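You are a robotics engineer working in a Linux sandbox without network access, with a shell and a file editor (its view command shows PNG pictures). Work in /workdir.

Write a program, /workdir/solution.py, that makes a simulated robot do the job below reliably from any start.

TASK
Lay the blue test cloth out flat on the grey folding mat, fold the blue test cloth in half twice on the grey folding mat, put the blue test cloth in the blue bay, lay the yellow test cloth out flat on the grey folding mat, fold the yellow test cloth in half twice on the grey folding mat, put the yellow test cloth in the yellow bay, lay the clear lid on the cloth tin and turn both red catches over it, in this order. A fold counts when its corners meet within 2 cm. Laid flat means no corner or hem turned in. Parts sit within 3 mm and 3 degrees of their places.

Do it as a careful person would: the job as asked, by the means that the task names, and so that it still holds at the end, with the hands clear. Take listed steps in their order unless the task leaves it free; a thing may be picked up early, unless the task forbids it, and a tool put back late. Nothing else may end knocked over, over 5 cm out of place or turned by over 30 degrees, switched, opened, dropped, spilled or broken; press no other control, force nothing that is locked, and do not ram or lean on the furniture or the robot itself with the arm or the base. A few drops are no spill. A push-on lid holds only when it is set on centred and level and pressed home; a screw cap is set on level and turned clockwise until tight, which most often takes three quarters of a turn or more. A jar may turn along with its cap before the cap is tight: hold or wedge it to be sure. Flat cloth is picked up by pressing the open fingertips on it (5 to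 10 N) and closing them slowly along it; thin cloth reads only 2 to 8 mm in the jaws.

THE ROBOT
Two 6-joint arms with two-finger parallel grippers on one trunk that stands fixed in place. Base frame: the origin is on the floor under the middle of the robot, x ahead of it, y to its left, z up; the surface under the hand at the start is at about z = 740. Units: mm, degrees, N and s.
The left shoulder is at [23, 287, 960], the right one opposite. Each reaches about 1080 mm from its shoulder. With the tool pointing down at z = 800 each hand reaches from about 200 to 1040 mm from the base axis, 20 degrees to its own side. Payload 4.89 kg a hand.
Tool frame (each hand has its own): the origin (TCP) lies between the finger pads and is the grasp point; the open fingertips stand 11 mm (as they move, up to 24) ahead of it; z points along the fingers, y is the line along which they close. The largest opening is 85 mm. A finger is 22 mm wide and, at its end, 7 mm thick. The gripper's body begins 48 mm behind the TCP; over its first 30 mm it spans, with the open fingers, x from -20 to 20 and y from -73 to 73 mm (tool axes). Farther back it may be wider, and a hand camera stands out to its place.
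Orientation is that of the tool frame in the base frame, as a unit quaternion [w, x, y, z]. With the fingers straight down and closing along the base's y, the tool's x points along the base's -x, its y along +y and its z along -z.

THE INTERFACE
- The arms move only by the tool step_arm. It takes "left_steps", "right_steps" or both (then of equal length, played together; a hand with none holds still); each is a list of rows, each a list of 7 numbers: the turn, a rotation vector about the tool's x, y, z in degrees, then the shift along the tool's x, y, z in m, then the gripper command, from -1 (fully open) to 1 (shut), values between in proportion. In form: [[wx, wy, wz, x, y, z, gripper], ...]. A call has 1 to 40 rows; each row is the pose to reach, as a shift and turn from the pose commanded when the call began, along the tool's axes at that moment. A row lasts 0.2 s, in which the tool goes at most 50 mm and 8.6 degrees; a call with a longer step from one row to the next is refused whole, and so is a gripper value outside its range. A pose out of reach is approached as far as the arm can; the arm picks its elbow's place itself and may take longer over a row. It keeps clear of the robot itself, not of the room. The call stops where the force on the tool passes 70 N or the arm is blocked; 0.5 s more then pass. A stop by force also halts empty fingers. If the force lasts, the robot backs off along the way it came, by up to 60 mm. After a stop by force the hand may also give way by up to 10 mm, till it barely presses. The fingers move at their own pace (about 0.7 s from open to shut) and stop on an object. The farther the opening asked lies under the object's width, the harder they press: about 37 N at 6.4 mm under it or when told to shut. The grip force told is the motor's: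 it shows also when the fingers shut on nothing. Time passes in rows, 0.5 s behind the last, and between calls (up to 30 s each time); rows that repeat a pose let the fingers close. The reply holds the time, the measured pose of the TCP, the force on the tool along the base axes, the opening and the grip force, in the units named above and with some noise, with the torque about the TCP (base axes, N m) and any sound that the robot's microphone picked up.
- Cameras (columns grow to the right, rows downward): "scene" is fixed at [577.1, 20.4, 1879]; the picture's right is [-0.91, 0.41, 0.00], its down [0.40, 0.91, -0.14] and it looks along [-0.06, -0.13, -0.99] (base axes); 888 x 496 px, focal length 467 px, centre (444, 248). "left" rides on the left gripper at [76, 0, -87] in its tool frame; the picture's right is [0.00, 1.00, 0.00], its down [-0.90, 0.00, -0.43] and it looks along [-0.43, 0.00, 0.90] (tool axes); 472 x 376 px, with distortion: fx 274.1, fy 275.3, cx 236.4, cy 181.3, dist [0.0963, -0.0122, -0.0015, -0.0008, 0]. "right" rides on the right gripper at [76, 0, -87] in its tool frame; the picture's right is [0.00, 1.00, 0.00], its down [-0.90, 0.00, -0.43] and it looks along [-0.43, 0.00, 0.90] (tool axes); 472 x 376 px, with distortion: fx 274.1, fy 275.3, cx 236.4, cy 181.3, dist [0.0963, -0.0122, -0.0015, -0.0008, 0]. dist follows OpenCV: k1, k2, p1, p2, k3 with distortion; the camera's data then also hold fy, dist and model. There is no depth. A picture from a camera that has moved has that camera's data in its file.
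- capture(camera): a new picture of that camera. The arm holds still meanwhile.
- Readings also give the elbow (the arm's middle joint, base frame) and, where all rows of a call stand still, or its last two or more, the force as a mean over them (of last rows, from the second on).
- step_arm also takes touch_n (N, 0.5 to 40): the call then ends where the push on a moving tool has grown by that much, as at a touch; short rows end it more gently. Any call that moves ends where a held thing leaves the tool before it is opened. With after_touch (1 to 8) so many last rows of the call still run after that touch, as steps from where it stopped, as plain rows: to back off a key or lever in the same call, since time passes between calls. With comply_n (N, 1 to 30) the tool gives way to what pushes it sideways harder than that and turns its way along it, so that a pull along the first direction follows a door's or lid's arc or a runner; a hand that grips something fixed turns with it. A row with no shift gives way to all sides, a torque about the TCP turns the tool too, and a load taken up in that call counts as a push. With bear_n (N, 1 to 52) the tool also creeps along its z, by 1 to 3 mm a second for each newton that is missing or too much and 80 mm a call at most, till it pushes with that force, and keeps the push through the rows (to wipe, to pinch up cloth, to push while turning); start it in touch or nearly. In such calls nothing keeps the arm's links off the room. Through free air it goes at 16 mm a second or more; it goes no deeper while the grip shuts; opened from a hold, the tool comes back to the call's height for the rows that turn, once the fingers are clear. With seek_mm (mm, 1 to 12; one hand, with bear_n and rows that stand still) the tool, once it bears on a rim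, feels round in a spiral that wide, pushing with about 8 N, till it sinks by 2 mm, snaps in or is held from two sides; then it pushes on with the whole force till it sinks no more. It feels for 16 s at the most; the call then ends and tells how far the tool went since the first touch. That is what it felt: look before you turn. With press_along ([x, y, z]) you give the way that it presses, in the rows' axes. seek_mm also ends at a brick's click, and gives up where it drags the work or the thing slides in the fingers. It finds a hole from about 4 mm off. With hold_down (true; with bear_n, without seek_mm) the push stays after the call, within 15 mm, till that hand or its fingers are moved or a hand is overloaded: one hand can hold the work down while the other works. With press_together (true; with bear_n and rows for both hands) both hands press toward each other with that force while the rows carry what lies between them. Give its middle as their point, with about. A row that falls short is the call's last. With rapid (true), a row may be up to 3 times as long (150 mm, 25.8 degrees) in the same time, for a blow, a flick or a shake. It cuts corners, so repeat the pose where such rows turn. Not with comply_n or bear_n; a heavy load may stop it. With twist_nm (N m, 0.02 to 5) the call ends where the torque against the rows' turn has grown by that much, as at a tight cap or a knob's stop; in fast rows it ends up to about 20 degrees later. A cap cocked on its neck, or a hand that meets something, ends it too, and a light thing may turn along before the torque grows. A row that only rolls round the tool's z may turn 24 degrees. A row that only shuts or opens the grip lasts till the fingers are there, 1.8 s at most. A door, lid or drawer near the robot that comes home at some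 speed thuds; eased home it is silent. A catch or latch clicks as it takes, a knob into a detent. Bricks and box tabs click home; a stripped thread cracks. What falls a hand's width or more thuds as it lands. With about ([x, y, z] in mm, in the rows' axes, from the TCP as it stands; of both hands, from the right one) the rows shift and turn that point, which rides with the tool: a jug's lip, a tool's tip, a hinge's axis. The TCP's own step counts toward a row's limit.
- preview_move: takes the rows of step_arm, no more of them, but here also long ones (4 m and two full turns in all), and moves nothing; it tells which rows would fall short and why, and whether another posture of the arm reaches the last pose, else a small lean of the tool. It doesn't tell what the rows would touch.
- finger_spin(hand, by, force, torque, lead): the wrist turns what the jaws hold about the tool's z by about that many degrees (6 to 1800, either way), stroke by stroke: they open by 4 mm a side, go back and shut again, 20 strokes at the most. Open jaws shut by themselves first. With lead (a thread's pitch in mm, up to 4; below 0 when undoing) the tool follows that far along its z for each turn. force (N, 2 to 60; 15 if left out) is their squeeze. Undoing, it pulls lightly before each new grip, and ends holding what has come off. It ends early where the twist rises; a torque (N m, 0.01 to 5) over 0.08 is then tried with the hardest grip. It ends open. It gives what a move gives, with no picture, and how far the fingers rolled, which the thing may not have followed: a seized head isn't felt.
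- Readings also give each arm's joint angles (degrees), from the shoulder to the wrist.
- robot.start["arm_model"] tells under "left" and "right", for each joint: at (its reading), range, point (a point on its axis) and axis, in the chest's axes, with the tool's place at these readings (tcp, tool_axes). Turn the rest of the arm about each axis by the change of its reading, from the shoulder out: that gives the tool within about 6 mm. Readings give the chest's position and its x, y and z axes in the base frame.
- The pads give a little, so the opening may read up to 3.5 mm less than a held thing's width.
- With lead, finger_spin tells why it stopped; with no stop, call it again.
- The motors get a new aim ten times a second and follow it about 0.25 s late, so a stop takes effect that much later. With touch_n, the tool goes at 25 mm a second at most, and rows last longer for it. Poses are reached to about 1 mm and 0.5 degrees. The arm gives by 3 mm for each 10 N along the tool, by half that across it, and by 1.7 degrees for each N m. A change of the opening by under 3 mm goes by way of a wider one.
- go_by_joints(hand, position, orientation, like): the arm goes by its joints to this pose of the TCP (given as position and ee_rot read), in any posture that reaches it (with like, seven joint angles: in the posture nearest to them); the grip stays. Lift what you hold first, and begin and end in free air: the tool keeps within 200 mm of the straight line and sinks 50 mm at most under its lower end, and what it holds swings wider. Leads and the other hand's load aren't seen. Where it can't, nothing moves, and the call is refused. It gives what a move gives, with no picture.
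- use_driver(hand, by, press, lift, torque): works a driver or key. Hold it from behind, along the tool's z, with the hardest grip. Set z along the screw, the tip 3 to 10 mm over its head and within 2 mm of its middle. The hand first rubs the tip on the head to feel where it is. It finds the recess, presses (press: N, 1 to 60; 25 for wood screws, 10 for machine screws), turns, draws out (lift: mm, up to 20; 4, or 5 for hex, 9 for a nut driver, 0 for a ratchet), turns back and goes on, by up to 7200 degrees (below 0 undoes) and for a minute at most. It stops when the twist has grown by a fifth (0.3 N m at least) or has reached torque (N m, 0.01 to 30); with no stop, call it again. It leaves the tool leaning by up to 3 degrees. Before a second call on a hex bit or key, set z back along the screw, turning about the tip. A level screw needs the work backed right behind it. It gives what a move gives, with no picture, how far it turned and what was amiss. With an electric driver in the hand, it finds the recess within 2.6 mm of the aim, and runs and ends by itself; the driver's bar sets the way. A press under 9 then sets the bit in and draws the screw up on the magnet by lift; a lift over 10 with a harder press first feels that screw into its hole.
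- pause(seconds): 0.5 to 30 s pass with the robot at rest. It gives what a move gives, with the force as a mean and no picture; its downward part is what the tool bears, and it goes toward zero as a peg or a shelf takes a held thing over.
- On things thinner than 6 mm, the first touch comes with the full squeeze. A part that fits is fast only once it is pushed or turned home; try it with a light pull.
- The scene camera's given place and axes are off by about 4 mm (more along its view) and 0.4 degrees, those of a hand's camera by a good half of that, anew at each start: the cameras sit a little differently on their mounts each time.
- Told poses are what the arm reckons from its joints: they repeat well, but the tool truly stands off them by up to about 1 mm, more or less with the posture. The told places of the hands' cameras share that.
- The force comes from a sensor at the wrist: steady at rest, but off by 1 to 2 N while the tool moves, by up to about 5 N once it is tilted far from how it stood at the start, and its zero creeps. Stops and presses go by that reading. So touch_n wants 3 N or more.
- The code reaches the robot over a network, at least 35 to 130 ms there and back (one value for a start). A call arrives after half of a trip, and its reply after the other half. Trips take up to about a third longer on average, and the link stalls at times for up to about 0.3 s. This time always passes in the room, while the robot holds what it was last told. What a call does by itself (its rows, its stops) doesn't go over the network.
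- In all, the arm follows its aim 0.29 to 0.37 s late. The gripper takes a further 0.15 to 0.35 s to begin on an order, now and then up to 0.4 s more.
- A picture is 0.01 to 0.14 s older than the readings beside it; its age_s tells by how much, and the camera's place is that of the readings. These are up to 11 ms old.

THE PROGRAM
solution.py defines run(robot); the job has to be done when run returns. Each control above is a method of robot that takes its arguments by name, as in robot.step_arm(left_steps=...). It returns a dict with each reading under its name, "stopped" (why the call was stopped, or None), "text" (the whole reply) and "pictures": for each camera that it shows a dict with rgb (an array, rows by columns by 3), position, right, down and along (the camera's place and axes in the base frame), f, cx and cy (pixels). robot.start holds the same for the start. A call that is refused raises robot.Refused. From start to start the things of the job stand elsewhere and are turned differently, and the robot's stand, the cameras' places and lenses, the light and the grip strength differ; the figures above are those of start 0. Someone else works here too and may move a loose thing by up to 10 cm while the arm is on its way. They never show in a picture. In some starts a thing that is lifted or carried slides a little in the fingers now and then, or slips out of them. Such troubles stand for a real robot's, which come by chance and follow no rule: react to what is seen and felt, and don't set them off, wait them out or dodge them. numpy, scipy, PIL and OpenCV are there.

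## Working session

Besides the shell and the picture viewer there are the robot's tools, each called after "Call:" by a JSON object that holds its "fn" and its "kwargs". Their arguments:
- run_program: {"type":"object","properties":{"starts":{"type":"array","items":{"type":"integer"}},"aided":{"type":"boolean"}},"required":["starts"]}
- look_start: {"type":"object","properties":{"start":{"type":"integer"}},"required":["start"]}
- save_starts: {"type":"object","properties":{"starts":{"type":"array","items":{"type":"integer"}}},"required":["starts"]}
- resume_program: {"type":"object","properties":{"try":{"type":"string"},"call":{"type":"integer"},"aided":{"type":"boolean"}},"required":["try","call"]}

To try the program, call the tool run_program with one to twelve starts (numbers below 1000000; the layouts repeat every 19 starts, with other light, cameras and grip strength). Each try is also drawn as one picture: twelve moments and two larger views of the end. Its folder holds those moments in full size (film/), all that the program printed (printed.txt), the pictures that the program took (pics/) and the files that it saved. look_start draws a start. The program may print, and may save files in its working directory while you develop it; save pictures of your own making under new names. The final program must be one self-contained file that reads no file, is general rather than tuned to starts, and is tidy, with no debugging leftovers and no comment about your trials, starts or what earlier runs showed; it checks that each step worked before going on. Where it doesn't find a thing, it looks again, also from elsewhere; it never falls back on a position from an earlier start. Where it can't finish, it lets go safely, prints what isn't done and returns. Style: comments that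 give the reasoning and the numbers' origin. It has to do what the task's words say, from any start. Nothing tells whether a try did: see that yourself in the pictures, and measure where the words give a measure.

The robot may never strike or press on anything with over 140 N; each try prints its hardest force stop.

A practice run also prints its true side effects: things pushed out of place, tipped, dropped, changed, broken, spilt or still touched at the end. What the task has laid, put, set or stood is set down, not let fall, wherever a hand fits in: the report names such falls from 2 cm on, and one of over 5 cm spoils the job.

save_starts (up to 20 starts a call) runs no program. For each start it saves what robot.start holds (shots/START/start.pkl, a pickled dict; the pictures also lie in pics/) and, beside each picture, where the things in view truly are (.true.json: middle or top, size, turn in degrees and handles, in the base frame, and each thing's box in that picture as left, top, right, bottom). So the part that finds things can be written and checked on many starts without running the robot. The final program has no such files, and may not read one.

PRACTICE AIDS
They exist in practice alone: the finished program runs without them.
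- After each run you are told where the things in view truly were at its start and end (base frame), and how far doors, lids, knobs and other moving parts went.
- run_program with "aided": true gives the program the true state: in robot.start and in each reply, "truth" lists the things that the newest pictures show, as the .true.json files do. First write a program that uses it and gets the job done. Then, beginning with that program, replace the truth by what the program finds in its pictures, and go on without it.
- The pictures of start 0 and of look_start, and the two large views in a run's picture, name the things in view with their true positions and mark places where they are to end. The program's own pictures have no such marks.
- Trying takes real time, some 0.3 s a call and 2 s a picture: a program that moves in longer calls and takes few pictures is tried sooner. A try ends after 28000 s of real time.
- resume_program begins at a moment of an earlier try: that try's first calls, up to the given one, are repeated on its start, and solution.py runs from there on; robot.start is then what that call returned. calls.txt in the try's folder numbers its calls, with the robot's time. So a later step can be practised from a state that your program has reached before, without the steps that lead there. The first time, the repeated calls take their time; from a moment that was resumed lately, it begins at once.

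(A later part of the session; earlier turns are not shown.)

```bash
cd /workdir/dev; sed -n 290,405p p4_cloth.py
```

```text
                chord = norm(last.tip - first.tip)
                if not 0 < count <= len(outline.points) / 2:
                    continue
                arc = outline.arc(first.index, first.index + count)
                score = genuine(first) + genuine(last) - 1.4 * (chord > CLOTH + 20) - 0.7 * (2 * count > CLOTH + 38)
                if -36 < chord - CLOTH < 18 and np.abs(cross(arc - arc[0], unit(arc[-1] - arc[0]))).max() < 14 and min(first.angle, last.angle) > 65:
                    options.append((score + 1 - (grasp is nip), self.along_hem(outline, first.tip, last.tip)))
                short = min(0, chord - 240) / 50 if outline.area > 0.65 * CLOTH ** 2 else min(0, chord - 220) / 100
                for one, two in itertools.product((1, -1), repeat=2):
                    # The edges that face each other are the likeliest to be one hem.
                    crooked = (max(0, 50 - first.edges[one < 0]) + max(0, 50 - last.edges[two < 0])) / 60
                    options.append((score + short - crooked + 0.2 * (one - two - 2), [grasp(first, one), grasp(last, two)]))

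        # A little chance keeps a stubborn shape from meeting the same grips again.
        for _, grips in sorted(options, key=lambda option: 0.2 * self.random.normal() - option[0]):
            pair = Pair(grips)
            if pair.fits() and all(map(self.is_free, grips)):
                dbg('CHOICE', 'nips' if grips[0].press < 0 else 'hem' if abs(wrap(grips[0].yaw - grips[1].yaw, 180)) < 0.01 else 'points', 'room', pair.room(pair.yaws))
                return pair
        return None

    def spread(self, outline, pair, flip):
        """Hang the cloth taut between the hands and draw it down onto the mat, the same face up."""
        arms, yaws, spin = self.arms, pair.yaws, pair.spin
        middle, half = pair.grips["right"].end + pair.span / 2, norm(pair.span) / 2 - 4
        ahead = vec(np.sign(cross(pair.span, outline.centre - middle)) * (-1 if flip else 1), 0)
        dbg('PAIR', middle, pair.span, 'spin', spin, 'ahead', ahead[0], *yaws.values())
        # It hangs over the edge of the mat that its lower hem is to lie at, as far as the arms allow.
        start = vec(np.clip(self.middle[0] - 190 * ahead[0], 250, 745), self.middle[1])
        if not self.take({h: g.facing(yaws[h]) for h, g in pair.grips.items()}):
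            return self.release(HANDS)
        lift = {h: [(at(middle + share * (start - middle) + SIDE[h] * half * way(90 - spin * (1 - share)), z), down(yaws[h] + spin * share))
                    for share, z in ((0, 850), (0.15, 950), (0.4, 1020), (0.7, 1045), (1, 1045))] for h in HANDS}
        if not arms.move(lift) and norm((arms.pos("left") + arms.pos("right")) / 2 - at(start, 1045)) > 30:
            arms.move({h: [(at(arms.pos(h), 800),)] for h in HANDS})
            return self.release(HANDS)

        def pull():
            return (arms.force("right")[1] - arms.force("left")[1]) / 2

        for _ in range(3):
            if pull() > 0.75 or not self.holds(HANDS) or arms.move(
                    {h: [(at(start + vec(0, SIDE[h] * 180), 1045), None, None, 3.5)] for h in HANDS}, touch_n=3):
                break
        half = (arms.pos("left")[1] - arms.pos("right")[1]) / 2 - np.clip(1 + 1.2 * pull(), 0, 6)
        dbg('WIDTH', 2 * half, pull(), *map(arms.gap, HANDS))
        end = self.middle + ahead * (CLOTH / 2 - 22)

        def pose(hand, place, z, step=None):
            return tips(at(place + vec(0, SIDE[hand] * half), z), down(yaws[hand] + spin), 0, step)

        # A call ends where one hand loses the cloth; the other still lays it down.
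        for _ in range(3):
            if arms.move({h: [pose(h, start, min(1000, arms.pos(h)[2])), pose(h, end - 40 * ahead, 800, 35), pose(h, end, 775, 20),
                              pose(h, end, MAT_Z + 12, 10)] for h in HANDS}) or max(map(arms.gap, HANDS)) < 1:
                break
            start = (arms.pos("left") + arms.pos("right"))[:2] / 2
        self.held = [end + vec(0, SIDE[h] * half) for h in HANDS]
        self.release(HANDS, ahead)

    def smooth(self, outline):
        """Slide the cloth by the hem that trailed, so that the hem that was held rolls out from under it."""
        quad = outline.quad()
        first, last = max(zip(quad, np.roll(quad, -1, 0)), key=lambda ends: norm(np.mean(ends, 0) - np.mean(self.held, 0)))
        along = unit(last - first)
        inward = left_of(along)
        spots = first + 50 * along, last - 50 * along
        grips = Pair([pinch(spot + inward * (16 - outline.depth(spot)), inward, 50).facing(0) for spot in spots]).grips
        room = -self.mat.outside(np.array(spots)).max() if abs(inward[0]) > 0.7 else 0
        if room > 30 and self.bear(grips, 5.0):
            poses = {h: g.pose(g.wide, -g.press)[0] for h, g in grips.items()}
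            shift = at(-inward * min(room - 15, 42), 0)
            self.arms.move({h: [(p,), (p + shift + vec(0, 1.5 * SIDE[h], 0), None, None, 8), (), (p + shift + 40 * UP, None, None, 20)]
                            for h, p in poses.items()}, pressed=True)

    def wipe(self, outline):
        """Stroke outward along the hem with the worst corner, so that a tip that lies on top is turned out."""
        quad = outline.quad()
        ends = quad[[0, 1]] if outline.flaws()[2].argmax() < 2 else quad[[3, 2]]
        along = unit(ends[0] - ends[1])
        inward = left_of(along) * np.sign(left_of(along) @ (quad.mean(0) - ends[0]))
        grips = {h: pinch(end - 64 * SIDE[h] * along + 13 * inward, inward, 40).facing(0) for h, end in zip(HANDS, ends)}
        for grip in grips.values():
            grip.press = -1.0
        if self.bear(grips, 2.5):
            poses = {h: g.pose(g.wide, -g.press)[0] for h, g in grips.items()}
            shifts = {h: at(58 * SIDE[h] * along - 9 * inward, 0) for h in HANDS}
            self.arms.move({h: [(p,), (p + shifts[h], None, None, 8), (), (p + shifts[h] + 40 * UP, None, None, 20)] for h, p in poses.items()}, pressed=True)

    def is_spread(self, outline):
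        """A hem turned in takes 17 mm or more off a side."""
        lengths, strays, cuts = outline.flaws()
        dbg('FLAWS', outline.area / CLOTH ** 2 * 100, lengths, strays, cuts)
        return outline.area > 0.96 * CLOTH ** 2 and np.abs(lengths - CLOTH).max() < 14 and self.mat.outside(outline.points).max() < -5

    def is_flat(self, outline, cut):
        """A corner turned in takes 12 mm or more off its tip."""
        lengths, strays, cuts = outline.flaws()
        return self.is_spread(outline) and outline.area > 0.975 * CLOTH ** 2 and np.abs(lengths - CLOTH).max() < 11 and strays.max() < 7.5 and cuts.max() < cut

    def flatten(self, outline):
        before, stuck, irons = 0.0, 0, 0
        for _ in range(40):
            tell(self.colour, f'it{_}')
            if not self.is_flat(outline, 9) and outline.area > 0.88 * CLOTH ** 2 and len(self.held) == 2:
                self.smooth(outline)
                outline = self.find(self.middle)
                tell(self.colour, 'smooth')
            flip = False
            if self.is_spread(outline):
                irons += 1
                if not self.is_flat(outline, 10):
                    self.wipe(outline)
                    outline = self.find(self.middle)
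                    tell(self.colour, 'iron')
                if self.is_flat(outline, 10 if irons < 3 else 16):
```

```bash
cd /workdir/dev; cat p1_base.py; cat z_log.py; cat an.py; cat t60.py
```

```text
import itertools

import cv2
import numpy as np
from scipy import ndimage, optimize
from scipy.spatial.transform import Rotation

HANDS = ("left", "right")
SIDE = {"left": 1.0, "right": -1.0}          # sign of y on the hand's own side
OTHER = {"left": "right", "right": "left"}
TABLE_Z = 740.0
MAT_Z = 742.0
UP = np.array([0.0, 0.0, 1.0])


class Trouble(Exception):
    """A step did not work."""


def vec(*values):
    return np.array(values, float)


def at(xy, z):
    return vec(xy[0], xy[1], z)


def norm(v):
    return float(np.linalg.norm(v))


def unit(v):
    return np.asarray(v, float) / max(norm(v), 1e-9)


def heading(v):
    return float(np.degrees(np.arctan2(v[1], v[0])))


def way(degrees):
    return vec(np.cos(np.radians(degrees)), np.sin(np.radians(degrees)))


def left_of(v):
    return vec(-v[1], v[0])


def wrap(degrees, period=360.0):
    return (degrees + period / 2) % period - period / 2


def turn(axis, degrees):
    return Rotation.from_rotvec(unit(axis) * degrees, degrees=True).as_matrix()


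def down(yaw=0.0, lean=None):
    """Tool axes with the fingers down, closing across the heading `yaw`.

    `lean` is a level vector: the fingertips swing that way by its length in degrees.
    """
    axes = turn(UP, yaw) @ np.diag([-1.0, 1.0, -1.0])
    if lean is not None and norm(lean) > 0:
        axes = turn(vec(lean[1], -lean[0], 0), norm(lean)) @ axes
    return axes


def attitude(hand, place, axes):
    """The yaw and lean that give these axes. The yaw is taken on the turn that the wrist can make there.

    The last joint swings 175 degrees either way from the arm's own heading; the arm's plane passes
    through its base axis at (60, 420) and 133 mm beside the tool (arm_model).
    """
    lean = unit(axes[:2, 2]) * np.degrees(np.arccos(np.clip(-axes[2, 2], -1, 1)))
    x = down(0, lean).T @ axes[:, 0]
    reach = place[:2] - vec(60, 420 * SIDE[hand])
    middle = heading(reach) + SIDE[hand] * np.degrees(np.arcsin(133 / max(norm(reach), 200)))
    return middle + wrap(heading((x[0], -x[1])) - middle), lean


def tip_length(gap):
    """How far the fingertips stand ahead of the TCP: 24 mm shut and 11 mm open, on a 57 mm link."""
    return 24.8 - 57.15 * (1 - np.sqrt(1 - (gap / 114.3 - 0.1) ** 2))


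def tips(place, axes, gap, step=None):
    """The way point that puts the fingertips, not the TCP, at this place."""
    return place - axes[:, 2] * tip_length(gap), axes, gap, step


def eye(place, height, yaw=0.0, lean=-10.0):
    """The way point from which a hand's camera, `height` above a place, has it in the part that no finger hides.

    The camera rides at (76, 0, -87) on the tool, and that part's middle lies 16 degrees off the tool's axis.
    """
    axes = down(yaw, way(yaw) * lean)
    ray = down(yaw, way(yaw) * (lean + 16))[:, 2]
    return place + ray * height / ray[2] - axes @ vec(76, 0, -87), axes, 85


class Picture:
    """A camera's picture with its geometry."""

    def __init__(self, data, mount=np.zeros(6)):
        """`mount` corrects the told place (mm) and axes (degrees), both along the camera's own axes."""
        self.data = data
        self.rgb = np.ascontiguousarray(data["rgb"])
        told = np.array([data["right"], data["down"], data["along"]], float)
        self.position = np.array(data["position"], float) + mount[:3] @ told
        self.axes = Rotation.from_rotvec(mount[3:], degrees=True).as_matrix() @ told
        self.matrix = np.array([[data["f"], 0, data["cx"]], [0, data.get("fy", data["f"]), data["cy"]], [0, 0, 1]])
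        self.dist = np.array(data.get("dist", [0] * 5), float)

    def project(self, points):
        local = (np.asarray(points, float) - self.position) @ self.axes.T
        depth = np.maximum(local[..., 2], 1e-3)
        x, y = np.clip(local[..., 0] / depth, -2, 2), np.clip(local[..., 1] / depth, -2, 2)
        k1, k2, p1, p2, k3 = self.dist
        r2 = x * x + y * y
        gain = 1 + r2 * (k1 + r2 * (k2 + r2 * k3))
        u = x * gain + 2 * p1 * x * y + p2 * (r2 + 2 * x * x)
        v = y * gain + 2 * p2 * x * y + p1 * (r2 + 2 * y * y)
        return np.stack([u, v], -1) * np.diag(self.matrix)[:2] + self.matrix[:2, 2]

    def on_plane(self, pixels, z):
        """The level places of the points at height z that these pixels show."""
        pixels = np.asarray(pixels, float)
        flat = cv2.undistortPoints(pixels.reshape(-1, 1, 2), self.matrix, self.dist).reshape(-1, 2)
        rays = np.c_[flat, np.ones(len(flat))] @ self.axes
        places = self.position[:2] + rays[:, :2] * ((z - self.position[2]) / rays[:, 2:])
        return places.reshape(pixels.shape)


class Arms:
    """Absolute moves of one or both hands, on top of step_arm's relative rows."""

    def __init__(self, robot):
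        self.robot = robot
        self.state = dict(robot.start)
        self.order = {h: 0.0 if self.gap(h) < 10 else min(85.0, round(self.gap(h))) for h in HANDS}
        self.aim = {h: None for h in HANDS}
        self.mount = {camera: np.zeros(6) for camera in (*HANDS, "scene")}

    def note(self, reply):
        self.state.update(reply)
        return reply

    def pos(self, hand):
        return np.array(self.state[hand + "_position"], float)

    def rot(self, hand):
        w, x, y, z = self.state[hand + "_ee_rot"]
        return Rotation.from_quat([x, y, z, w]).as_matrix()

    def gap(self, hand):
        return self.state[hand + "_finger_gap"]

    def force(self, hand):
        return np.array(self.state[hand + "_ft_force"], float)

    def look(self, camera):
        return Picture(self.note(self.robot.capture(camera=camera))["pictures"][camera], self.mount[camera])

    def origin(self, hand, pressed):
        """The pose that rows count from. A hand that presses stands off its aim, so the aim is used then."""
        return self.aim[hand] if pressed and self.aim[hand] else (self.pos(hand), self.rot(hand))

    def play(self, poses, pressed=False, **options):
        """Run absolute poses (place, axes, gap), one a row; False if the call ended early."""
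        for first in range(0, len(next(iter(poses.values()))), 40):
            rows = {}
            for hand, chunk in poses.items():
                place, axes = self.origin(hand, pressed)
                rows[hand + "_steps"] = [
                    [*Rotation.from_matrix(axes.T @ r).as_rotvec(degrees=True), *(axes.T @ (p - place) / 1000), 1 - g / 42.5]
                    for p, r, g in chunk[first:first + 40]]
            reply = self.note(self.robot.step_arm(**rows, **options))
            ends = {hand: chunk[first:first + 40][-1] for hand, chunk in poses.items()}
            done = not reply["stopped"] and all(norm(self.pos(h) - end[0]) < 10 for h, end in ends.items())
            for hand, end in ends.items():
                self.order[hand], self.aim[hand] = end[2], end[:2] if done else None
            if not done:
                return False
        return True

    def move(self, paths, step=45.0, pressed=False, **options):
        """Take the hands together through way points (place, axes, gap, mm a row); None keeps a value."""
        now = {h: (*self.origin(h, pressed), self.order[h]) for h in paths}
        poses = {h: [] for h in paths}
        for index in range(max(len(path) for path in paths.values())):
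            legs, count = {}, 1
            for hand, path in paths.items():
                point = (tuple(path[index]) if index < len(path) else ()) + (None,) * 4
                goal = tuple(old if new is None else new for old, new in zip(now[hand], point))
                ends = [np.r_[place, np.hstack(attitude(hand, place, axes))] for place, axes, _ in (now[hand], goal)]
                leg = ends[1] - ends[0]
                # A row may hold 50 mm and 8.6 degrees.
                count = max(count, int(np.ceil(norm(leg[:3]) / (point[3] or step))), int(np.ceil((abs(leg[3]) + norm(leg[4:])) / 8.3)))
                legs[hand] = goal, ends
            for hand, (goal, ends) in legs.items():
                poses[hand] += [(row[:3], down(row[3], row[4:]), goal[2]) for row in np.linspace(*ends, count + 1)[1:]]
                now[hand] = goal
        return self.play(poses, pressed, **options)

    def go(self, hand, place=None, axes=None, gap=None, **options):
        return self.move({hand: [(place, axes, gap)]}, **options)

    def view(self, hand, pose, **others):
        """Go to a pose and look. A picture may be 0.14 s older than its pose, so the hand first comes to rest."""
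        self.move({hand: [pose, (), ()], **{other: [point] for other, point in others.items()}})
        return self.look(hand)


# ---- development wrapper ----
import json as _json, time as _time, sys as _sys, traceback as _tb
TRUTH = {}
_LOG = None
def dbg(*a):
    _LOG.write(' '.join(str(np.round(x, 1).tolist()) if isinstance(x, (np.ndarray, float, np.floating)) else str(x) for x in a) + '\n'); _LOG.flush()
class _Spy:
    def __init__(s, robot):
        s._r = robot; s.start = robot.start; s.Refused = robot.Refused; s.n = 0; s.t0 = _time.time(); s.pics = []
        s._truth(robot.start)
    def _truth(s, rep):
        t = rep.get('truth') or []
        t = t['things'] if isinstance(t, dict) else t
        for o in t: TRUTH[o['name']] = o
        return t
    def __getattr__(s, name):
        f = getattr(s._r, name)
        def call(**kw):
            rep = f(**kw); s.n += 1
            t = s._truth(rep)
            opt = {k: v for k, v in kw.items() if not k.endswith('_steps')}
            hs = [h for h in ('left', 'right') if h + '_steps' in kw]
            n = len(kw[hs[0] + '_steps']) if hs else ''
            line = f"[{s.n} {_time.time()-s.t0:.0f}s t={rep.get('time_s')}] {name} {n} {opt or ''}"
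            for h in hs: line += f" {h[0]}:{rep[h+'_position']} F{rep[h+'_ft_force']} T{rep[h+'_ft_torque'][:2]} g{rep[h+'_finger_gap']}/{rep[h+'_gripper_force']}"
            if rep.get('stopped'): line += ' STOP ' + rep['stopped'][:70]
            for l in rep.get('text', '').split('\n'):
                if l and not l.startswith(('left_', 'right_', 'time_s', 'chest', 'stops so', 'stopped in', 'left joints', 'right joints', 'truth')) and name != 'capture': line += ' | ' + l[:200]
            dbg(line)
            if name == 'capture':
                import pickle
                p = dict(rep['pictures'][kw['camera']]); p['png'] = cv2.imencode('.png', p.pop('rgb'))[1]
                with open('caps.pkl', 'ab') as fh:
                    pickle.dump(dict(n=s.n, camera=kw['camera'], pic=p, truth={o['name']: o for o in t}, state={k: v for k, v in rep.items() if k not in ('pictures', 'truth', 'text')}), fh)
            return rep
        return call
_run = run
def run(robot):
    global _LOG
    _LOG = open('log.txt', 'w')
    try:
        _run(_Spy(robot))
    except Exception:
        dbg(_tb.format_exc()); print('EXC', _tb.format_exc()[-200:])
import glob,re,ast,sys,numpy as np
from u import rundirs
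def parse(l):
    c=np.array(ast.literal_eval(l[l.index('[['):l.index(']]')+2])); return c,float(l.split()[-2])
def pairs(c):
    best=min(([(0,1),(2,3)],[(0,3),(1,2)]),key=lambda p:sum(np.linalg.norm(c[a]-c[b]) for a,b in p))
    best=sorted(best,key=lambda p:c[p[0],0])
    return '/'.join(f"{np.linalg.norm(c[a,:2]-c[b,:2]):.0f}:{np.linalg.norm(c[a]-c[b]):.0f}" for a,b in best)
def four(c):
    d=c[:,None]-c[None]; return f"{np.linalg.norm(d[...,:2],axis=-1).max():.0f}:{np.linalg.norm(d,axis=-1).max():.0f}"
if __name__=='__main__':
  keys=sys.argv[2:]
  for d in rundirs(sys.argv[1]):
    s=''; kw={}; t=0
    for l in open(d+'/log.txt'):
        w=l.split()
        if not w: continue
        m=re.match(r'\[\d+ \d+s t=([\d.]+)',l)
        if m: t=float(m.group(1))
        if l.startswith('TRUE'):
            c,op=parse(l)
            if w[1]=='it0': s+='\n'+d.split('start')[1]+w[2][0]+' '; last=c
            elif w[1].startswith('it'): s+=f"{op*100:.0f} "; last=c
            elif w[1]=='smooth': s+=f"~{op*100:.0f} "; last=c
            elif w[1]=='iron': s+=f"i{op*100:.0f} "; last=c
            elif w[1]=='fold1': s+=f"| z{max(last[:,2])-742:.0f} F1 {pairs(c)} "
            elif w[1]=='press1': s+=f'P '
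            elif w[1] in('fold2','relay','bay'): s+=f"{w[1].replace('fold','F').replace('relay','r')} {four(c)} "
            if w[1]=='bay': s+=' '.join(kw.get(k,'') for k in keys)
        elif l.startswith('KW'): kw=dict(x.split('=') for x in w[1:])
        elif l.startswith('CHOICE'): s+= ('B' if w[1]=='points' else w[1][0])+'>'
        elif l.startswith('GRIP'):
            g=[float(x) for x in w[1:3] if x[0] in '-0123456789']; s+=('!' if min(g)<=1 else '#' if max(g)>5.5 else '')
        elif l.startswith('FLIP'): s+='F'
        elif l.startswith('FETCH'): s+='f>'
        elif l.startswith('BARE'): s+=f"b{float(w[1]):.0f} "
        elif l.startswith('BUNDLE'): s+=f"w{float(w[1]):.0f} "
        elif l.startswith('HANG'): s+=f"[{kw.get('hold','')}{kw.get('flip','')[:1].replace('1','')} {float(w[1]):.0f} {float(w[2]):.0f} {w[4]}] "
        elif l.startswith('STOWED'): s+=f"S({float(w[1]):.0f} {float(w[2]):.0f} {float(w[3]):.0f}) "
        elif l.startswith('FISH'): s+='FISH '
        elif l.startswith('REDO'): s+='REDO'
        elif l.startswith('DONE'): s+=' DONE'
        elif 'STOP' in l and 'touch_n' not in l: s+='(stop)' if 'limit' in l else '(slip)'
        elif 'out of reach' in l: s+='(reach)'
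        elif 'Error' in l or 'Trouble:' in l: s+=l.strip()[-50:]
    print((s[1:] if s[:1]=='\n' else s)+f' t={t:.0f}')
import sys,re,numpy as np
from u import rundirs
from an import parse,four,pairs
for d in rundirs(sys.argv[1]):
    L=open(d+'/log.txt').read().split('\n'); on=False; s=''
    for i,l in enumerate(L):
        w=l.split()
        if l.startswith('TRUE') and w[1] in('fold1','fold2','it0'):
            if on and 'R' in s: print(s,'->',four(parse(l)[0]))
            on=w[1]=='fold1'; s=f"{d[-3:]}{w[2][0]} {pairs(parse(l)[0])} " if on else ''
        if not on: continue
        if l.startswith('FELT'): s+=f"{w[1][0].upper()}{w[2]} "
        if l.startswith('BARE'): s+=f"b{w[1]} "
        if l.startswith('AGAIN'): s+='AGAIN '+w[1]+' '
        if l.startswith('GRIP'):
            m=re.findall(r' ([lr]):\[[^\]]*\] F(\[[^\]]*\]) T\[[^\]]*\] g([\d.]+)',L[i-2])
            s+='{'+' '.join(f"{h}{eval(f)[2]:.0f}/{g}" for h,f,g in m)+'} '+l[5:]+' '
```

```bash
cd /workdir/dev; python3 an.py 066 2>&1 | cut -c1-900 | head -80; ls /workdir; ls /workdir/dev
```

```text
156b f>47 h>#71 B>#90 ~99 (slip)!| z10 F1 8:14/13:13 b2 (slip)!F2 56:56 [ 0 50 1.5] r 88:88 [ 0 41 1.5] r 77:77 [ 0 46 2.0] r 66:66 [ 0 43 1.5] r 65:66 [ 0 41 2.0] r 77:77 [ 0 45 2.0] r 76:76 [ 0 39 2.0] REDO
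156b B>87 h>97 ~96 h>95 ~97 h>94 ~99 | z1 F1 3:3/7:8 b1 F2 34:34 [ 0 38 2.4] r 16:16 [ 0 33 2.4] r 14:14 [ 0 27 2.0] r 17:17 [ 0 35 2.0] r 15:15 [ 0 31 2.4] r 23:23 [ 0 14 2.4] bay 16:16 S(100 4 2) 
156y f>#44 B>#73 h>93 ~98 | z15 F1 13:20/6:9 b2 F2 16:21 [ 0 31 3.3] r 15:22 [ 0 33 3.3] r 22:26 [ 0 35 2.9] r 26:26 [ 0 32 3.5] r 21:26 [ 0 33 3.5] r 18:23 [ 0 34 2.9] r 25:25 [ 0 35 3.3] REDO t=1047
157b f>33 B>71 h>96 ~96 i97 h>95 ~99 | z21 F1 8:21/3:6 b6 b3 (slip)!F2 49:49 [ 0 30 2.4] r 42:42 [ 0 29 2.4] r 38:38 [ 0 29 2.4] r 36:36 [ 0 30 2.4] r 38:38 [ 0 28 1.9] r 42:42 [ 0 29 2.4] r 40:40 [ 0 28 1.9] REDO
157b B>79 h>97 ~99 i99 | z5 F1 7:7/18:19 b2 (slip)!(slip)!| z5 F1 9:9/6:7 REDO
157b B>65 B>91 ~100 i100 | z20 F1 7:8/15:23 b0 F2 19:25 [ 0 44 2.9] r 48:54 [ 0 53 1.6] r 76:78 [ 0 34 1.6] r 121:122 REDO
157b  t=843
158b f>56 B>52 n>!49 f>45 B>67 B>89 ~92 h>99 ~100 (slip)!| z9 F1 1:14/7:7 b6 b0 F2 17:17 [ 0 34 1.4] r 55:56 [ 0 32 1.4] r 68:68 [ 0 37 1.4] r 81:81 [ 0 39 1.4] r 94:94 REDO
158b B>37 n>!41 B>78 B>94 ~98 i98 | z5 F1 5:5/9:9 b0 F2 10:11 [ 0 34 2.5] r 32:33 [ 0 23 2.9] r 48:48 [ 0 17 2.5] r 49:50 [ 0 14 2.5] r 48:48 [ 0 17 2.5] r 43:43 [ 0 17 2.5] r 41:41 [ 0 18 2.5] REDO t=836
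159b f>48 B>62 B>90 ~94 h>93 ~100 | z14 F1 4:5/1:1 b4 b4 b0 (slip)!#| z14 F1 11:11/4:7 REDO
159b B>48 B>92 ~94 h>#99 ~98 i99 | z13 F1 6:6/23:23 b0 F2 17:17 [ 0 38 2.8] r 46:46 [ 0 39 2.4] r 56:56 [ 0 39 2.0] r 87:87 [ 0 44 1.6] r 79:79 [ 0 54 1.6] r 81:81 [ 0 53 2.0] r 127:128 [ 0 73 2.0] REDO!
159b f>31 B>31 n>68 B>93 ~96 i97 h>98 | z16 F1 7:26/8:8 b-0 F2 38:38 [ 0 37 2.8] r 14:27 #[ 0 37 2.8] r 30:30 [ 0 21 2.8] r 43:43 [ 0 22 2.4] r 41:41 [ 0 14 2.8] r 45:45 REDO t=969
160b f>#46 B>61 B>60 n>85 h>95 ~100 | z1 F1 5:5/9:9 b1 (slip)!F2 20:20 [ 0 18 3.2] r 11:11 [ 0 15 2.4] bay 13:13 S(100 3 1) 
160y f>35 B>31 n>41 B>71 h>96 ~99 | z1 F1 6:6/1:1 b0 F2 13:13 [ 0 37 2.0] r 15:15 [ 0 32 2.4] r 13:13 [ 0 32 2.4] bay 14:14 S(100 3 2) (slip)(reach)(reach)(reach)(reach)(reach)(reach)(reach)(reach) t=734
161b f>45 B>74 h>95 ~96 h>95 ~97 i98 h>F97 ~96 h>96 ~99 | z14 F1 4:5/0:2 b-1 F2 11:11 #[ 0 34 2.8] r 23:25 [ 0 33 2.5] r 29:29 [ 0 32 2.8] bay 25:25 S(100 19 1) REDO
161b B>53 B>94 ~90 h>95 ~99 | z15 F1 9:18/2:2 b0 F2 11:12 [ 0 13 2.8] r 6:8 [ 0 14 2.8] bay 7:8 S(100 5 1) 
161y f>30 B>#31 n>32 f>40 B>#84 h>96 ~100 | z10 F1 1:2/12:17 b1 F2 10:11 [ 0 39 2.5] r 22:25 [ 0 42 2.8] r 36:36 [ 0 44 3.1] r 32:33 [ 0 37 3.1] r 31:33 [ 0 39 2.5] r 33:35 [ 0 35 2.0] r 45:46 [ 0 48 1.7] REDO t=1014
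162b f>54 B>72 h>92 (slip)~99 | z7 F1 2:3/5:9 b3 (slip)!F2 12:14 [ 0 19 2.8] r 12:15 [ 0 14 2.8] bay 12:13 S(100 5 1) 
162y f>35 B>56 h>77 h>96 | z12 F1 44:45/27:27 REDO
162y B>63 B>#93 ~98 | z12 F1 1:1/4:4 b0 F2 10:10 [ 0 22 2.4] r 30:33 [ 0 24 2.4] bay 10:10 S(100 5 1)  t=676
163b f>50 h>67 B>85 h>#98 ~100 | z4 F1 5:6/3:3 b5 b0 F2 9:9 [ 0 40 2.0] r 8:9 [ 0 20 2.4] r 12:12 [ 0 20 2.8] bay 11:11 S(100 6 1) 
163y f>46 B>42 n>58 B>45 n>(slip)!44 f>30 B>38 B>43 B>57 h>93 ~98 i99 h>F99 ~98 | z10 F1 16:18/7:17 b2 #| z10 F1 9:9/4:14 REDO
163y B>58 B>85 h>94 ~98 i99 | z3 F1 6:6/4:9 b-0 F2 16:21 [ 0 77 2.4] r 38:40 [ 0 71 2.8] r 44:46 [ 0 71 2.8] r 66:67 [ 0 65 2.8] r 73:74 [ 0 74 2.8] r 65:66 [ 0 30 2.4] r 26:29 [ 0 42 2.8] REDO t=1016
164b f>35 B>59 B>75 h>92 ~98 h>98 ~100 | z1 F1 3:3/1:2 b5 b6 b0 F2 10:10 [ 0 36 3.3] r 45:45 [ 0 48 2.4] r 48:48 [ 0 46 2.9] r 67:67 [ 0 35 2.4] r 85:85 [ 0 43 2.9] r 89:89 [ 0 45 2.4] r 85:85 [ 0 48 2.4] REDO
164b h>56 h>59 n>(slip)!58 f>32 B>54 h>94 ~98 | z12 F1 36:38/12:12 b1 (slip)!| z12 F1 33:35/7:7 REDO
164b h>42 n>43 f>37 B>38 n>69  t=838
165b f>36 B>52 h>89 ~97 h>92 ~96 i98 h>96 ~99 | z16 F1 1:1/9:9 b0 !F2 135:135 REDO
165b B>#43 B>36 n>!36 f>#36 B>54 B>#79 h>88 ~96 h>88 h>94 ~99 i100 | z4 F1 1:1/4:4 b-0 F2 28:28 [ 0 40 2.4] r 14:16 [ 0 38 2.4] r 10:12 [ 0 13 2.4] r 14:17 [ 0 15 2.4] bay 9:12 S(100 3 0) 
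165y f>32 B>73 h>91 ~99 i100 | z18 F1 2:2/3:3 b0 F2 140:140 REDO t=869
166b f>61 h>64 h>93 ~95 i96 | z5 F1 7:7/5:6 b0 F2 33:33 [ 0 35 3.2] r 21:22 [ 0 24 2.8] r 28:29 [ 0 29 2.8] r 30:31 [ 0 19 2.3] r 36:37 [ 0 14 2.3] r 37:38 [ 0 19 2.3] r 36:37 [ 0 16 2.3] REDO
166b B>#36 B>46 B>(stop)(stop)54 B>#96 ~99 | z7 F1 5:9/2:2 b4 b4 b0 F2 8:15 [ 0 34 2.8] r 14:16 [ 0 62 2.8] r 28:28 [ 0 33 2.3] r 27:27 [ 0 34 2.3] r 33:34 [ 0 37 2.3] r 33:33 [ 0 39 2.3] r 36:37 [ 0 39 2.3] REDO
166b B>45  t=832
167b f>44 B>94 ~99 | z13 F1 6:11/1:1 b0 F2 13:13 [ 0 23 2.3] r 8:8 [ 0 24 2.3] bay 13:13 S(100 3 1) 
167y f>28 B>46 h>69 h>90 ~96 i97 h>93 ~99 | z6 F1 4:4/2:7 b7 b-0 F2 10:10 [ 0 41 2.3] r 22:26 [ 0 39 2.3] r 20:22 [ 0 39 2.3] r 27:29 [ 0 37 2.3] r 33:35 [ 0 42 2.3] r 33:36 [ 0 42 2.3] r 31:34 [ 0 41 2.3] REDO
167y B>84 h>97 ~95 i97 h>100 | z8 F1 6:6/2:6 b0 F2 10:10 [ 0 69 2.1] r 33:33 [ 0 56 2.1] r 59:59 [ 0 42 2.1] r 55:55 [ 0 54 2.1] r 72:73 [ 0 44 2.3] r 103:103 [ 0 34 2.3] r 132:132 [ 0 72 2.1] REDO t=944
dev
pics
runs
shots
solution.py
start0
after.py
allcaps.py
allv.py
an.py
base0.py
cases.pkl
col.py
d0.py
d1.py
e1.py
e10.py
e11.py
e12.py
e13.py
e14.py
e15.py
e2.py
e3.py
e4.py
e5.py
e6.py
e66.py
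e7.py
e8.py
e9.py
ed.py
ed1.py
ed2.py
f1.py
f2.py
g.py
g1.py
g2.py
g3.py
g4.py
h1.py
h2.py
h3.py
heaps.py
look.py
mk.sh
mock.py
p1_065.py
p1_base.py
p2_see.py
p3_050.py
p3_065.py
p3_bench.py
p4_050.py
p4_053.py
p4_054.py
p4_055.py
p4_063.py
p4_064.py
p4_065.py
p4_cloth.py
p4_old.py
p5_run.py
peek.py
r.sh
raw.py
rep.sh
seq.py
seq2.py
show.py
t1.py
t10.py
t11.py
t12.py
t13.py
t14.py
t15.py
t16.py
t17.py
t18.py
t19.py
t2.py
t20.py
t21.py
t22.py
t23.py
t24.py
t25.py
t26.py
t27.py
t28.py
t29.py
t3.py
t30.py
t31.py
t32.py
t33.py
t34.py
t35.py
t36.py
t37.py
t38.py
t39.py
t4.py
t40.py
t41.py
t42.py
t43.py
t44.py
t45.py
t46.py
t47.py
t48.py
t49.py
t5.py
t50.py
t51.py
t52.py
t53.py
t54.py
t55.py
t56.py
t57.py
t58.py
t59.py
t6.py
t60.py
t7.py
t8.py
t9.py
two.py
u.py
v
x10.py
x13.py
x6.py
x8.py
x9.py
x_common.py
y1.py
y2.py
z_log.py
```

```bash
cd /workdir/dev; grep -n "def scoop" -A32 p4_065.py | head -90; grep -n "def lay_in_bay" -A24 p4_065.py; cat h3.py | head -80
```

```text
531:    def scoop(self, packet):
532-        """Hang the packet from the middle of its last fold; how far it hangs, or None.
533-
534-        Only one leaning finger touches the mat. It turns the fold up against the other, with the inner layers.
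535-        """
536-        arms = self.arms
537-        quad = packet.quad()
538-        first, last = quad[2:] if self.onward > 0 else quad[:2]
539-        inward = left_of(unit(last - first))
540-        rim = (first + last) / 2
541-        rim = rim - packet.depth(rim) * inward
542-        bite, lean, wide = {'A': (17, 18, 50), 'D': (24, 25, 60)}[OPT['hold']]
543-        grip = Grip(rim + (bite - 12) * inward, rim + bite * inward, wide, heading(inward) + 90).facing(90).leaning(lean * inward)
544-        grip.press = -2.0
545-        arms.move({"right": [grip.pose(wide, 100), grip.pose(wide, 20), grip.pose(wide, 2, 9), ()]})
546-        hang = 140 - bite
547-        if self.shut({"right": grip}, 2) and arms.move({"right": [
548-                tips(at(grip.end + 0.4 * hang * inward, MAT_Z + 0.8 * hang), down(grip.yaw), 0, 20),
549-                tips(at(grip.end + 0.8 * hang * inward, MAT_Z + hang + 35), down(grip.yaw), 0, 25), (), ()]}):
550-            return hang
551-        self.release(["right"])
552-        return None
553-
554-    def hangs_well(self):
555-        """With all its layers held, the packet is a stiff, slim blade; without the inner ones, a limp bag."""
556-        arms = self.arms
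557-        picture, place = arms.look("right"), arms.pos("right")
558-        tell(self.colour, 'carry')
559-        plan = Plan(picture, place, vec(110, 110), z=place[2] - tip_length(0), grey=self.bench.grey)
560-        found = blobs(tidy((plan.cloth_colour(self.colour) > 0.45) & plan.seen, 5, 3), 200)
561-        if not found:
562-            return False
563-        along, across = ((plan.xy[found[0]] - place[:2]) @ arms.rot("right")[:2, :2]).T
582:    def lay_in_bay(self, hang):
583-        """Draw the hanging packet into its bay over the wall between the bays, which makes it trail."""
584-        arms = self.arms
585-        if not arms.go("right", at(arms.pos("right"), 960), down(90, vec(0, -TIN_LEAN))):
586-            return
587-        self.bench.see_tin(90, 0)
588-        dbg('TIN', self.bench.tin.centre, self.bench.tin.yaw)
589-        bay = self.bay(self.sense)
590-
591-        def pose(ahead, z, lean=0, step=25):
592-            # The lean shifts the packet's middle toward the wall.
593-            place = bay.centre + ahead * self.sense * way(bay.yaw) + vec(0, 8)
594-            return tips(at(place, z), down(90 + bay.yaw, vec(self.sense * lean, -TIN_LEAN)), 0, step)
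595-
596-        end = hang - 69
597-        arms.move({"right": [pose(-115, WALL_Z + hang + 25, 0, 30), (), (), pose(-105, WALL_Z + hang - 8, 0, 20), pose(-40, WALL_Z + 0.55 * hang),
598-                             pose(end - 22, 785, 4, 18), pose(end, 764, 6, 12), ()]})
599-        place = arms.pos("right")
600-        arms.move({"right": [(None, None, 24), (), (place + vec(4 * self.sense, 0, 35), None, None, 12), (place + vec(0, 30, 130),)]})
601-
602-    def is_stowed(self):
603-        """The cloth covers the bay's middle, shows no edge there and hangs over no wall."""
604-        bay = self.bay(self.sense)
605-        picture = self.arms.view("right", eye(at(bay.centre, 744), 230, -90, TIN_LEAN))
606-        tell(self.colour, 'bay')

def run(robot):
    a, b, f = setup(robot)
    a.mount.update(left=np.array([-0.35, 2.45, -0.73, -0.09, 0.13, -0.17]), right=np.array([-0.25, -3.0, 5.97, 0.27, -0.45, 0.06]))
    OPT.update(light=3.5, land=5, lean=25, high=75, flip=1); dbg('KW a=1')
    o = f.find(f.middle); tell('blue', 'fold1')
    if not f.fold_again(o): return
    o = f.find(f.middle); tell('blue', 'fold2'); f.is_folded(o, vec(140, 140))
```

```bash
cd /workdir/dev; python3 an.py 065 2>&1 | cut -c1-700; echo; python3 an.py 064 2>&1 | cut -c1-700; echo;  python3 an.py 063 2>&1 | cut -c1-700
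```

```text
144b f>49 h>62 B>91 ~96 i98 q>96 ~99 | z4 F1 6:6/3:3 b0 F2 11:11 [D- 67 32 2.4] r 10:10 [A- 66 15 2.4] r 7:7 [A- 67 26 2.4] r 13:13 [A 65 9 2.8] bay 10:11 S(100 5 0) 
144y f>47 B>68 B>89 ~95 q>96 ~98 | z1 F1 5:5/11:11 b-0 F2 14:17 [D- 66 37 2.4] r 27:27 [A- 67 42 1.6] r 38:39 [A 69 41 2.0] r 39:39 [D 71 45 2.4] bay 69:69 S(100 4 0)  t=608
145b f>41 B>62 B>90 ~96 q>(stop)92 ~99 | z9 F1 2:5/2:7 b-0 F2 13:14 [D 73 25 2.4] r 9:10 [A- 70 11 2.4] r 7:9 [D 69 9 2.4] r 7:9 [A- 69 13 2.4] bay 9:11 S(100 4 2) 
145y f>28 B>68 B>92 ~95 q>92 ~99 | z1 F1 3:3/6:6 b-1 F2 16:16 [D- 69 61 3.2] r 38:38 [D 68 26 3.5] r 8:9 [D- 69 13 2.7] r 10:10 [A- 68 11 2.7] bay 10:11 S(100 5 1)  t=626
146b f>38 h>75 B>92 ~95 q>90 ~99 i100 | z5 F1 4:7/2:6 b-0 F2 11:12 [A- 73 19 2.3] r 8:10 [D 68 10 2.7] r 6:10 [A 65 11 2.7] r 6:9 [D 65 15 2.7] bay 9:10 S(100 4 0) 
146y f>31 B>(reach)31 f>32 B>38 B>72 B>72 n>68 f>!67 B>#66 <run_path>.Trouble: time t=529
147b f>49 h>#79 h>82 h>92 ~100 | z2 F1 2:2/5:5 b-1 F2 97:97 REDO
147b B>27 n>24 f>39 B>41 n>(slip)!37 f>49 B>60 B>47 n>77 B>73 n>(slip)!78 B>94 ~96 i96 <run_path>.Trouble: time t=547
148b f>39 B>50 B>93 ~100 | z1 F1 4:4/2:2 b0 F2 10:10 [D- 68 14 2.5] r 5:7 [A -28 11 2.8] r 7:7 [A 67 7 2.8] r 7:8 [A- 64 8 2.8] bay 6:6 S(100 3 1) 
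148y f>30 B>#42 B>(slip)!39 n>37 f>30 B>#43 B>81 B>87 q>#45 n>45 <run_path>.Trouble: time t=523
149b f>36 B>#70 h>98 | z7 F1 9:9/11:11 b-2 F2 61:61 [A- 62 35 2.0] r 28:28 [D- 69 15 2.3] r 14:14 [D 68 13 2.7] r 11:11 [D- 67 18 2.7] bay 12:12 S(100 4 1) 
149y f>53 h>90 ~99 | z25 F1 1:1/6:6 b0 F2 12:12 [D 72 28 2.7] r 9:9 [A 69 30 2.3] r 8:8 [D- 71 21 2.7] r 6:6 [D- 67 14 3.1] bay 7:7 S(100 3 1) FISH (stop)(slip)!!bay 11:11 S(100 4 2)  t=595
150b f>38 B>37 n>44 B>50 B>83 h>83 n>!81 f>(slip)!80 h>87 q>97 ~98 | z2 F1 1:1/2:2 b-0 F2 17:17 [A 71 47 2.1] r 13:13 [A- 70 15 2.3] r 11:14 [A 71 10 2.7] r 5:7 [D 68 15 2.3] bay 16:16 S(100 5 1) 
150y f>34 B>45 <run_path>.Trouble: time t=528
151b f>63 h>68 h>94 ~100 | z3 F1 4:5/3:3 b-2 F2 114:114 REDO
151b B>33 n>36 f>30 B>44 B>73 B>73 n>(slip)!72 f>!71 B>83 h>95 ~98 i100 | z6 F1 4:4/3:3 b0 #| z6 F1 9:9/6:6 REDO<run_path>.Trouble: time t=532
152b f>51 h>65 B>75 h>87 q>93 ~100 | z1 F1 2:2/5:5 b0 F2 10:10 [A- 67 37 2.0] r 11:12 [D 68 27 2.4] r 10:11 [A- 67 20 2.8] r 6:8 [D- 66 17 2.8] bay 9:9 S(100 4 0) 
152y f>33 B>38 B>39 n>39 f>36 B>41 B>#42 n>46 <run_path>.Trouble: time t=522
153b f>58 h>60 n>(slip)!58 f>40 B>37 n>#34 f>41 B>69 B>92 ~93 q>97 ~99 | z16 F1 11:11/11:15 b-0 F2 34:38 [A- 69 48 1.7] r 100:100 REDO
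153b B>95 ~96 q>98 ~100 | z18 F1 11:16/15:15 b-4 F2 26:27 #[D- 69 36 2.3] r 61:61 [A- 61 48 1.7] r 117:117 REDO<run_path>.Trouble: time t=644
154b f>40 B>56 B>#62 B>92 ~97 | z7 F1 5:6/4:8 b-0 (slip)!| z7 F1 8:8/2:4 REDO
154b B>42 n>79 h>94 ~87 q>#94 ~97 i99 | z10 F1 5:11/4:4 b0 F2 18:19 [A- 70 24 2.2] r 14:16 [D- 74 24 1.4] r 14:16 [D 69 14 2.2] r 12:14 [A 69 17 2.2] bay 15:16 S(100 4 0) <run_path>.Trouble: time t=551
155b f>42 B>49 B>90 ~100 | z12 F1 5:5/4:5 b-0 (slip)!| z12 F1 6:6/5:5 REDO
155b B>72 B>96 ~99 (slip)!REDO
155b ~93 q>94 ~100 | z1 F1 4:4/5:5 b0 (slip)!| z1 F1 2:2/8:9 REDO
155b B>45 B>#63 B>76 h>83 q>87 ~92 <run_path>.Trouble: time t=541

132b f>46 h>66 h>94 ~99 | z1 F1 4:4/9:10 b-5 w63 F2 25:25 bay 16:17 
132y f>33 B>50 B>!49 n>49 f>(slip)!48 B>91 ~99 i100 q>F96 !
132y ~89 q>94 ~99 i100 | z11 F1 5:12/2:4 (reach)(reach)(slip)F2 273:273 REDO<run_path>.Trouble: time t=505
133b f>68 B>95 ~100 | z5 F1 3:6/1:1 (reach)(reach)(slip)F2 276:276 REDO
133b B>73 B>96 ~98 | z9 F1 3:3/5:11 b0 w48 F2 21:21 #bay 15:16 
133y f>28 B>49 B>81 B>83 q>94 ~99 | z12 F1 8:14/4:5 b0 w51 F2 14:15 #bay 93:94  t=560
134b f>46 h>66 B>86 q>95 ~95 i98 q>95 ~100 | z10 F1 4:5/5:5 b0 w32 F2 15:16 bay 9:12 
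134y f>33 B>83 h>97 ~100 | z3 F1 2:2/1:3 b-0 w48 F2 15:15 bay 100:100  DONE t=624
135b f>38 h>#65 h>92 ~100 | z1 F1 4:4/5:5 b-0 w50 F2 16:16 #bay 92:92 
135y f>47 B>53 B>80 h>93 ~97 (stop)i98 q>F99 | z19 F1 4:4/11:24 b-0 w69 F2 17:17 bay 72:85  DONE t=573
136b f>36 B>65 h>98 | z1 F1 5:5/3:4 b-6 w84 F2 150:150 bay 124:127 
136y f>42 B>51 B>79 h>92 ~98 | z12 F1 2:5/5:5 (reach)(reach)(slip)F2 273:273 REDO
136y B>55 h>90 ~98 | z9 F1 6:8/8:9 (reach)(reach)(slip)F2 274:274 REDO
136y B>41 <run_path>.Trouble: time t=519
137b f>53 h>71 B>82 h>95 ~100 | z11 F1 9:17/1:4 (reach)(reach)(slip)F2 276:276 REDO
137b B>63 h>96 ~98 i100 | z8 F1 4:4/6:6 b-0 !F2 241:241 REDO
137b B>#74 h>#78 h>99 ~100 | z12 F1 4:11/2:2 b0 w25 F2 16:16 bay 103:103 <run_path>.Trouble: time t=576
138b f>36 B>42 B>64 h>(slip)!59 n>!56 f>46 B>79 h>#84 q>98 ~99 i100 | z7 F1 1:1/1:11 (reach)(reach)(slip)F2 273:273 (reach)(reach)(slip)F2 270:270 REDO
138b B>63 B>91 ~100 | z2 F1 11:11/5:5 b-0 w34 F2 13:13 bay 11:11 <run_path>.Trouble: time t=531
139b f>44 B>70 h>94 ~98 | z9 F1 6:6/7:12 b-4 w32 F2 11:17 #bay 136:137 
139y f>43 B>57 h>94 ~98 | z4 F1 6:7/7:7 (reach)(reach)(slip)F2 278:278 REDO
139y B>#81 h>89 ~99 q>98 ~99 | z6 F1 3:7/1:5 b-3 w47 F2 19:20 bay 12:20  t=625
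140b f>47 B>61 B>68 B>90 ~96 i98 | z9 F1 2:8/4:4 (reach)(reach)(slip)F2 276:276 (reach)(reach)(slip)F2 275:275 REDO
140b h>97 | z4 F1 9:9/7:8 b0 w51 F2 17:19 bay 29:30 
140y f>31 B>41 B>80 h>93 ~99 | z1 F1 7:7/3:3 b-0 w39 F2 11:11 bay 21:21  t=584
141b f>43 h>51 B>83 h>92 ~98 | z4 F1 3:8/0:4 (reach)(reach)(slip)F2 275:275 REDO
141b B>54 B>90 ~97 (stop)i99 | z10 F1 4:12/2:2 (reach)(reach)(slip)F2 272:272 (reach)(reach)(slip)F2 271:271 REDO
141b B>38 h>#92 ~98 i99 q>F93 ~99 i99 | z17 F1 11:11/7:7 b-1 w44 F2 38:38 bay 47:48 <run_path>.Trouble: time t=620
142b f>27 B>#51 B>83 h>94 ~99 | z1 F1 1:1/1:3 b-4 w106 (reach)F2 93:93 bay 148:148 
142y f>49 B>69 h>89 ~95 q>94 ~97 q>95 ~100 | z4 F1 8:8/5:7 b0 w34 F2 17:17 bay 17:17  t=510
143b f>52 h>83 h>97 ~99 | z1 F1 5:5/6:6 b-0 w36 F2 8:8 bay 23:24 
143y f>29 B>29 n>50 h>91 ~96 i98 q>98 ~99 (stop)i99 q>92 ~97 i100 q>93 ~100 | z8 F1 4:4/3:5 b0 w54 F2 25:25 bay 143:143  t=616

120b f>55 B>99 ~100 i99 q>98 ~98 i98 q>96 ~98 q>100 ~99 i100 q>97 ~100 i100 q>95 ~99 i100 q>!91 ~91 q>88 q>92 ~99 i99 q>94 ~100 i99 q>96 ~99 i100 <run_path>.Trouble: time t=570
121b f>52 B>71 B>96 ~98 i99 q>F100 ~100 i100 q>F98 ~100 i100 | z6 F1 6:6/4:4 b0 w0 F2 9:14 bay 16:20 
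121y f>43 B>83 h>93 ~98 i100 | z9 F1 2:6/2:2 b-0 !F2 240:240 REDO
121y B>94 ~98 i99 | z11 F1 4:7/4:12 b-0 w17 F2 31:33 bay 21:24  t=666
122b f>57 B>(slip)!54 n>39 f>(slip)33 f>32 f>43 B>80 h>95 ~92 q>96 ~95 q>99 ~100 i100 | z13 F1 1:1/4:4 b0 w43 F2 15:15 bay 19:19 
122y f>45 B>86 q>93 (slip)~97 i98 | z1 F1 3:3/5:5 b-0 F2 241:241 REDO<run_path>.Trouble: time t=592
123b f>34 B>49 B>!47 n>78 B>95 ~96 q>98 ~100 i100 | z15 F1 3:9/1:4 b0 F2 247:247 REDO
123b B>90 ~93 q>95 ~98 i97 q>F(stop)93 ~95 i99 q>F100 ~100 i100 q>F98 ~100 i100 | z18 F1 0:7/2:5 b0 F2 235:236 REDO<run_path>.Trouble: time t=582
124b f>40 B>86 q>92 ~97 i100 q>F100 i100 | z9 F1 2:2/4:6 b-0 F2 260:260 REDO
124b B>73 h>92 ~94 q>94 ~97 i99 | z13 F1 1:1/4:16 b0 w66 F2 39:39 bay 11:21 
124y f>41 B>52 h>84 h>92 ~95 i95 <run_path>.Trouble: time t=583
125b f>38 B>83 B>90 ~94 q>93 ~100 i100 | z17 F1 3:3/4:17 b-0 F2 245:246 REDO
125b B>57 B>95 ~96 q>98 ~100 i100 | z9 F1 1:6/5:5 b-6 (slip)!F2 247:247 REDO
125b B>76 h>96 ~100 i97 q>F98 ~99 i99 <run_path>.Trouble: time t=582
126b f>43 B>82 h>95 ~100 i100 | z8 F1 5:12/1:4 b-0 F2 233:233 REDO
126b B>72 h>94 ~98 i100 q>96 ~100 i100 q>98 ~100 i99 | z10 F1 12:16/8:8 b-0 w11 F2 11:17 bay 25:25 
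126y f>38 B>#75 B>!72 n>72 <run_path>.Trouble: time t=574
127b f>49 B>68 h>93 ~98 i96 q>97 ~100 i100 q>98 ~99 i100 q>98 ~100 i100 q>96 ~100 i100 | z2 F1 4:4/9:9 b-1 F2 240:240 REDO
127b B>92 ~98 i99 | z13 F1 12:15/2:6 b0 w25 F2 20:26 !bay 29:29 <run_path>.Trouble: time t=594
128b f>52 B>81 B>96 ~99 i99 q>F98 ~97 i100 | z5 F1 6:6/2:8 b-0 w36 F2 35:35 bay 37:37 
128y f>45 B>82 h>93 ~99 i99 | z1 F1 5:5/1:1 b0 F2 246:246 REDO
128y B>70 h>100 ~99 i100 | z9 F1 4:9/2:7 b-3 w23 F2 11:13 #bay 21:23  t=622
129b f>62 B>(slip)!61 n>81 B>96 ~99 i100 q>F98 ~96 i100 q>F100 ~100 i94 q>F98 ~100 i100 | z15 F1 3:5/1:2 b-0 F2 244:244 REDO
129b B>!41 n>42 f>43 B>#48 n>85 q>95 ~99 i99 q>92 ~98 i99 <run_path>.Trouble: time t=611
130b f>44 B>89 ~98 i97 q>F100 i100 | z11 F1 6:6/2:3 b-0 F2 242:242 REDO
130b B>58 B>!57 n>58 f>28 B>(slip)!26 n>64 B>87 q>98 ~99 i100 q>F98 ~95 q>98 ~98 i100 | z18 F1 9:17/1:3 b0 w33 (reach)F2 11:11 bay 10:12 <run_path>.Trouble: time t=606
131b f>63 B>#86 q>88 q>98 ~100 i100 (slip)!
131b ~94 q>97 ~100 i99 q>F93 ~91 q>93 ~94 q>89 ~91 q>93 ~95 q>94 ~96 q>91 ~94 q>94 (slip)~93 q>#91 ~95 q>91 ~95 <run_path>.Trouble: time t=577
```

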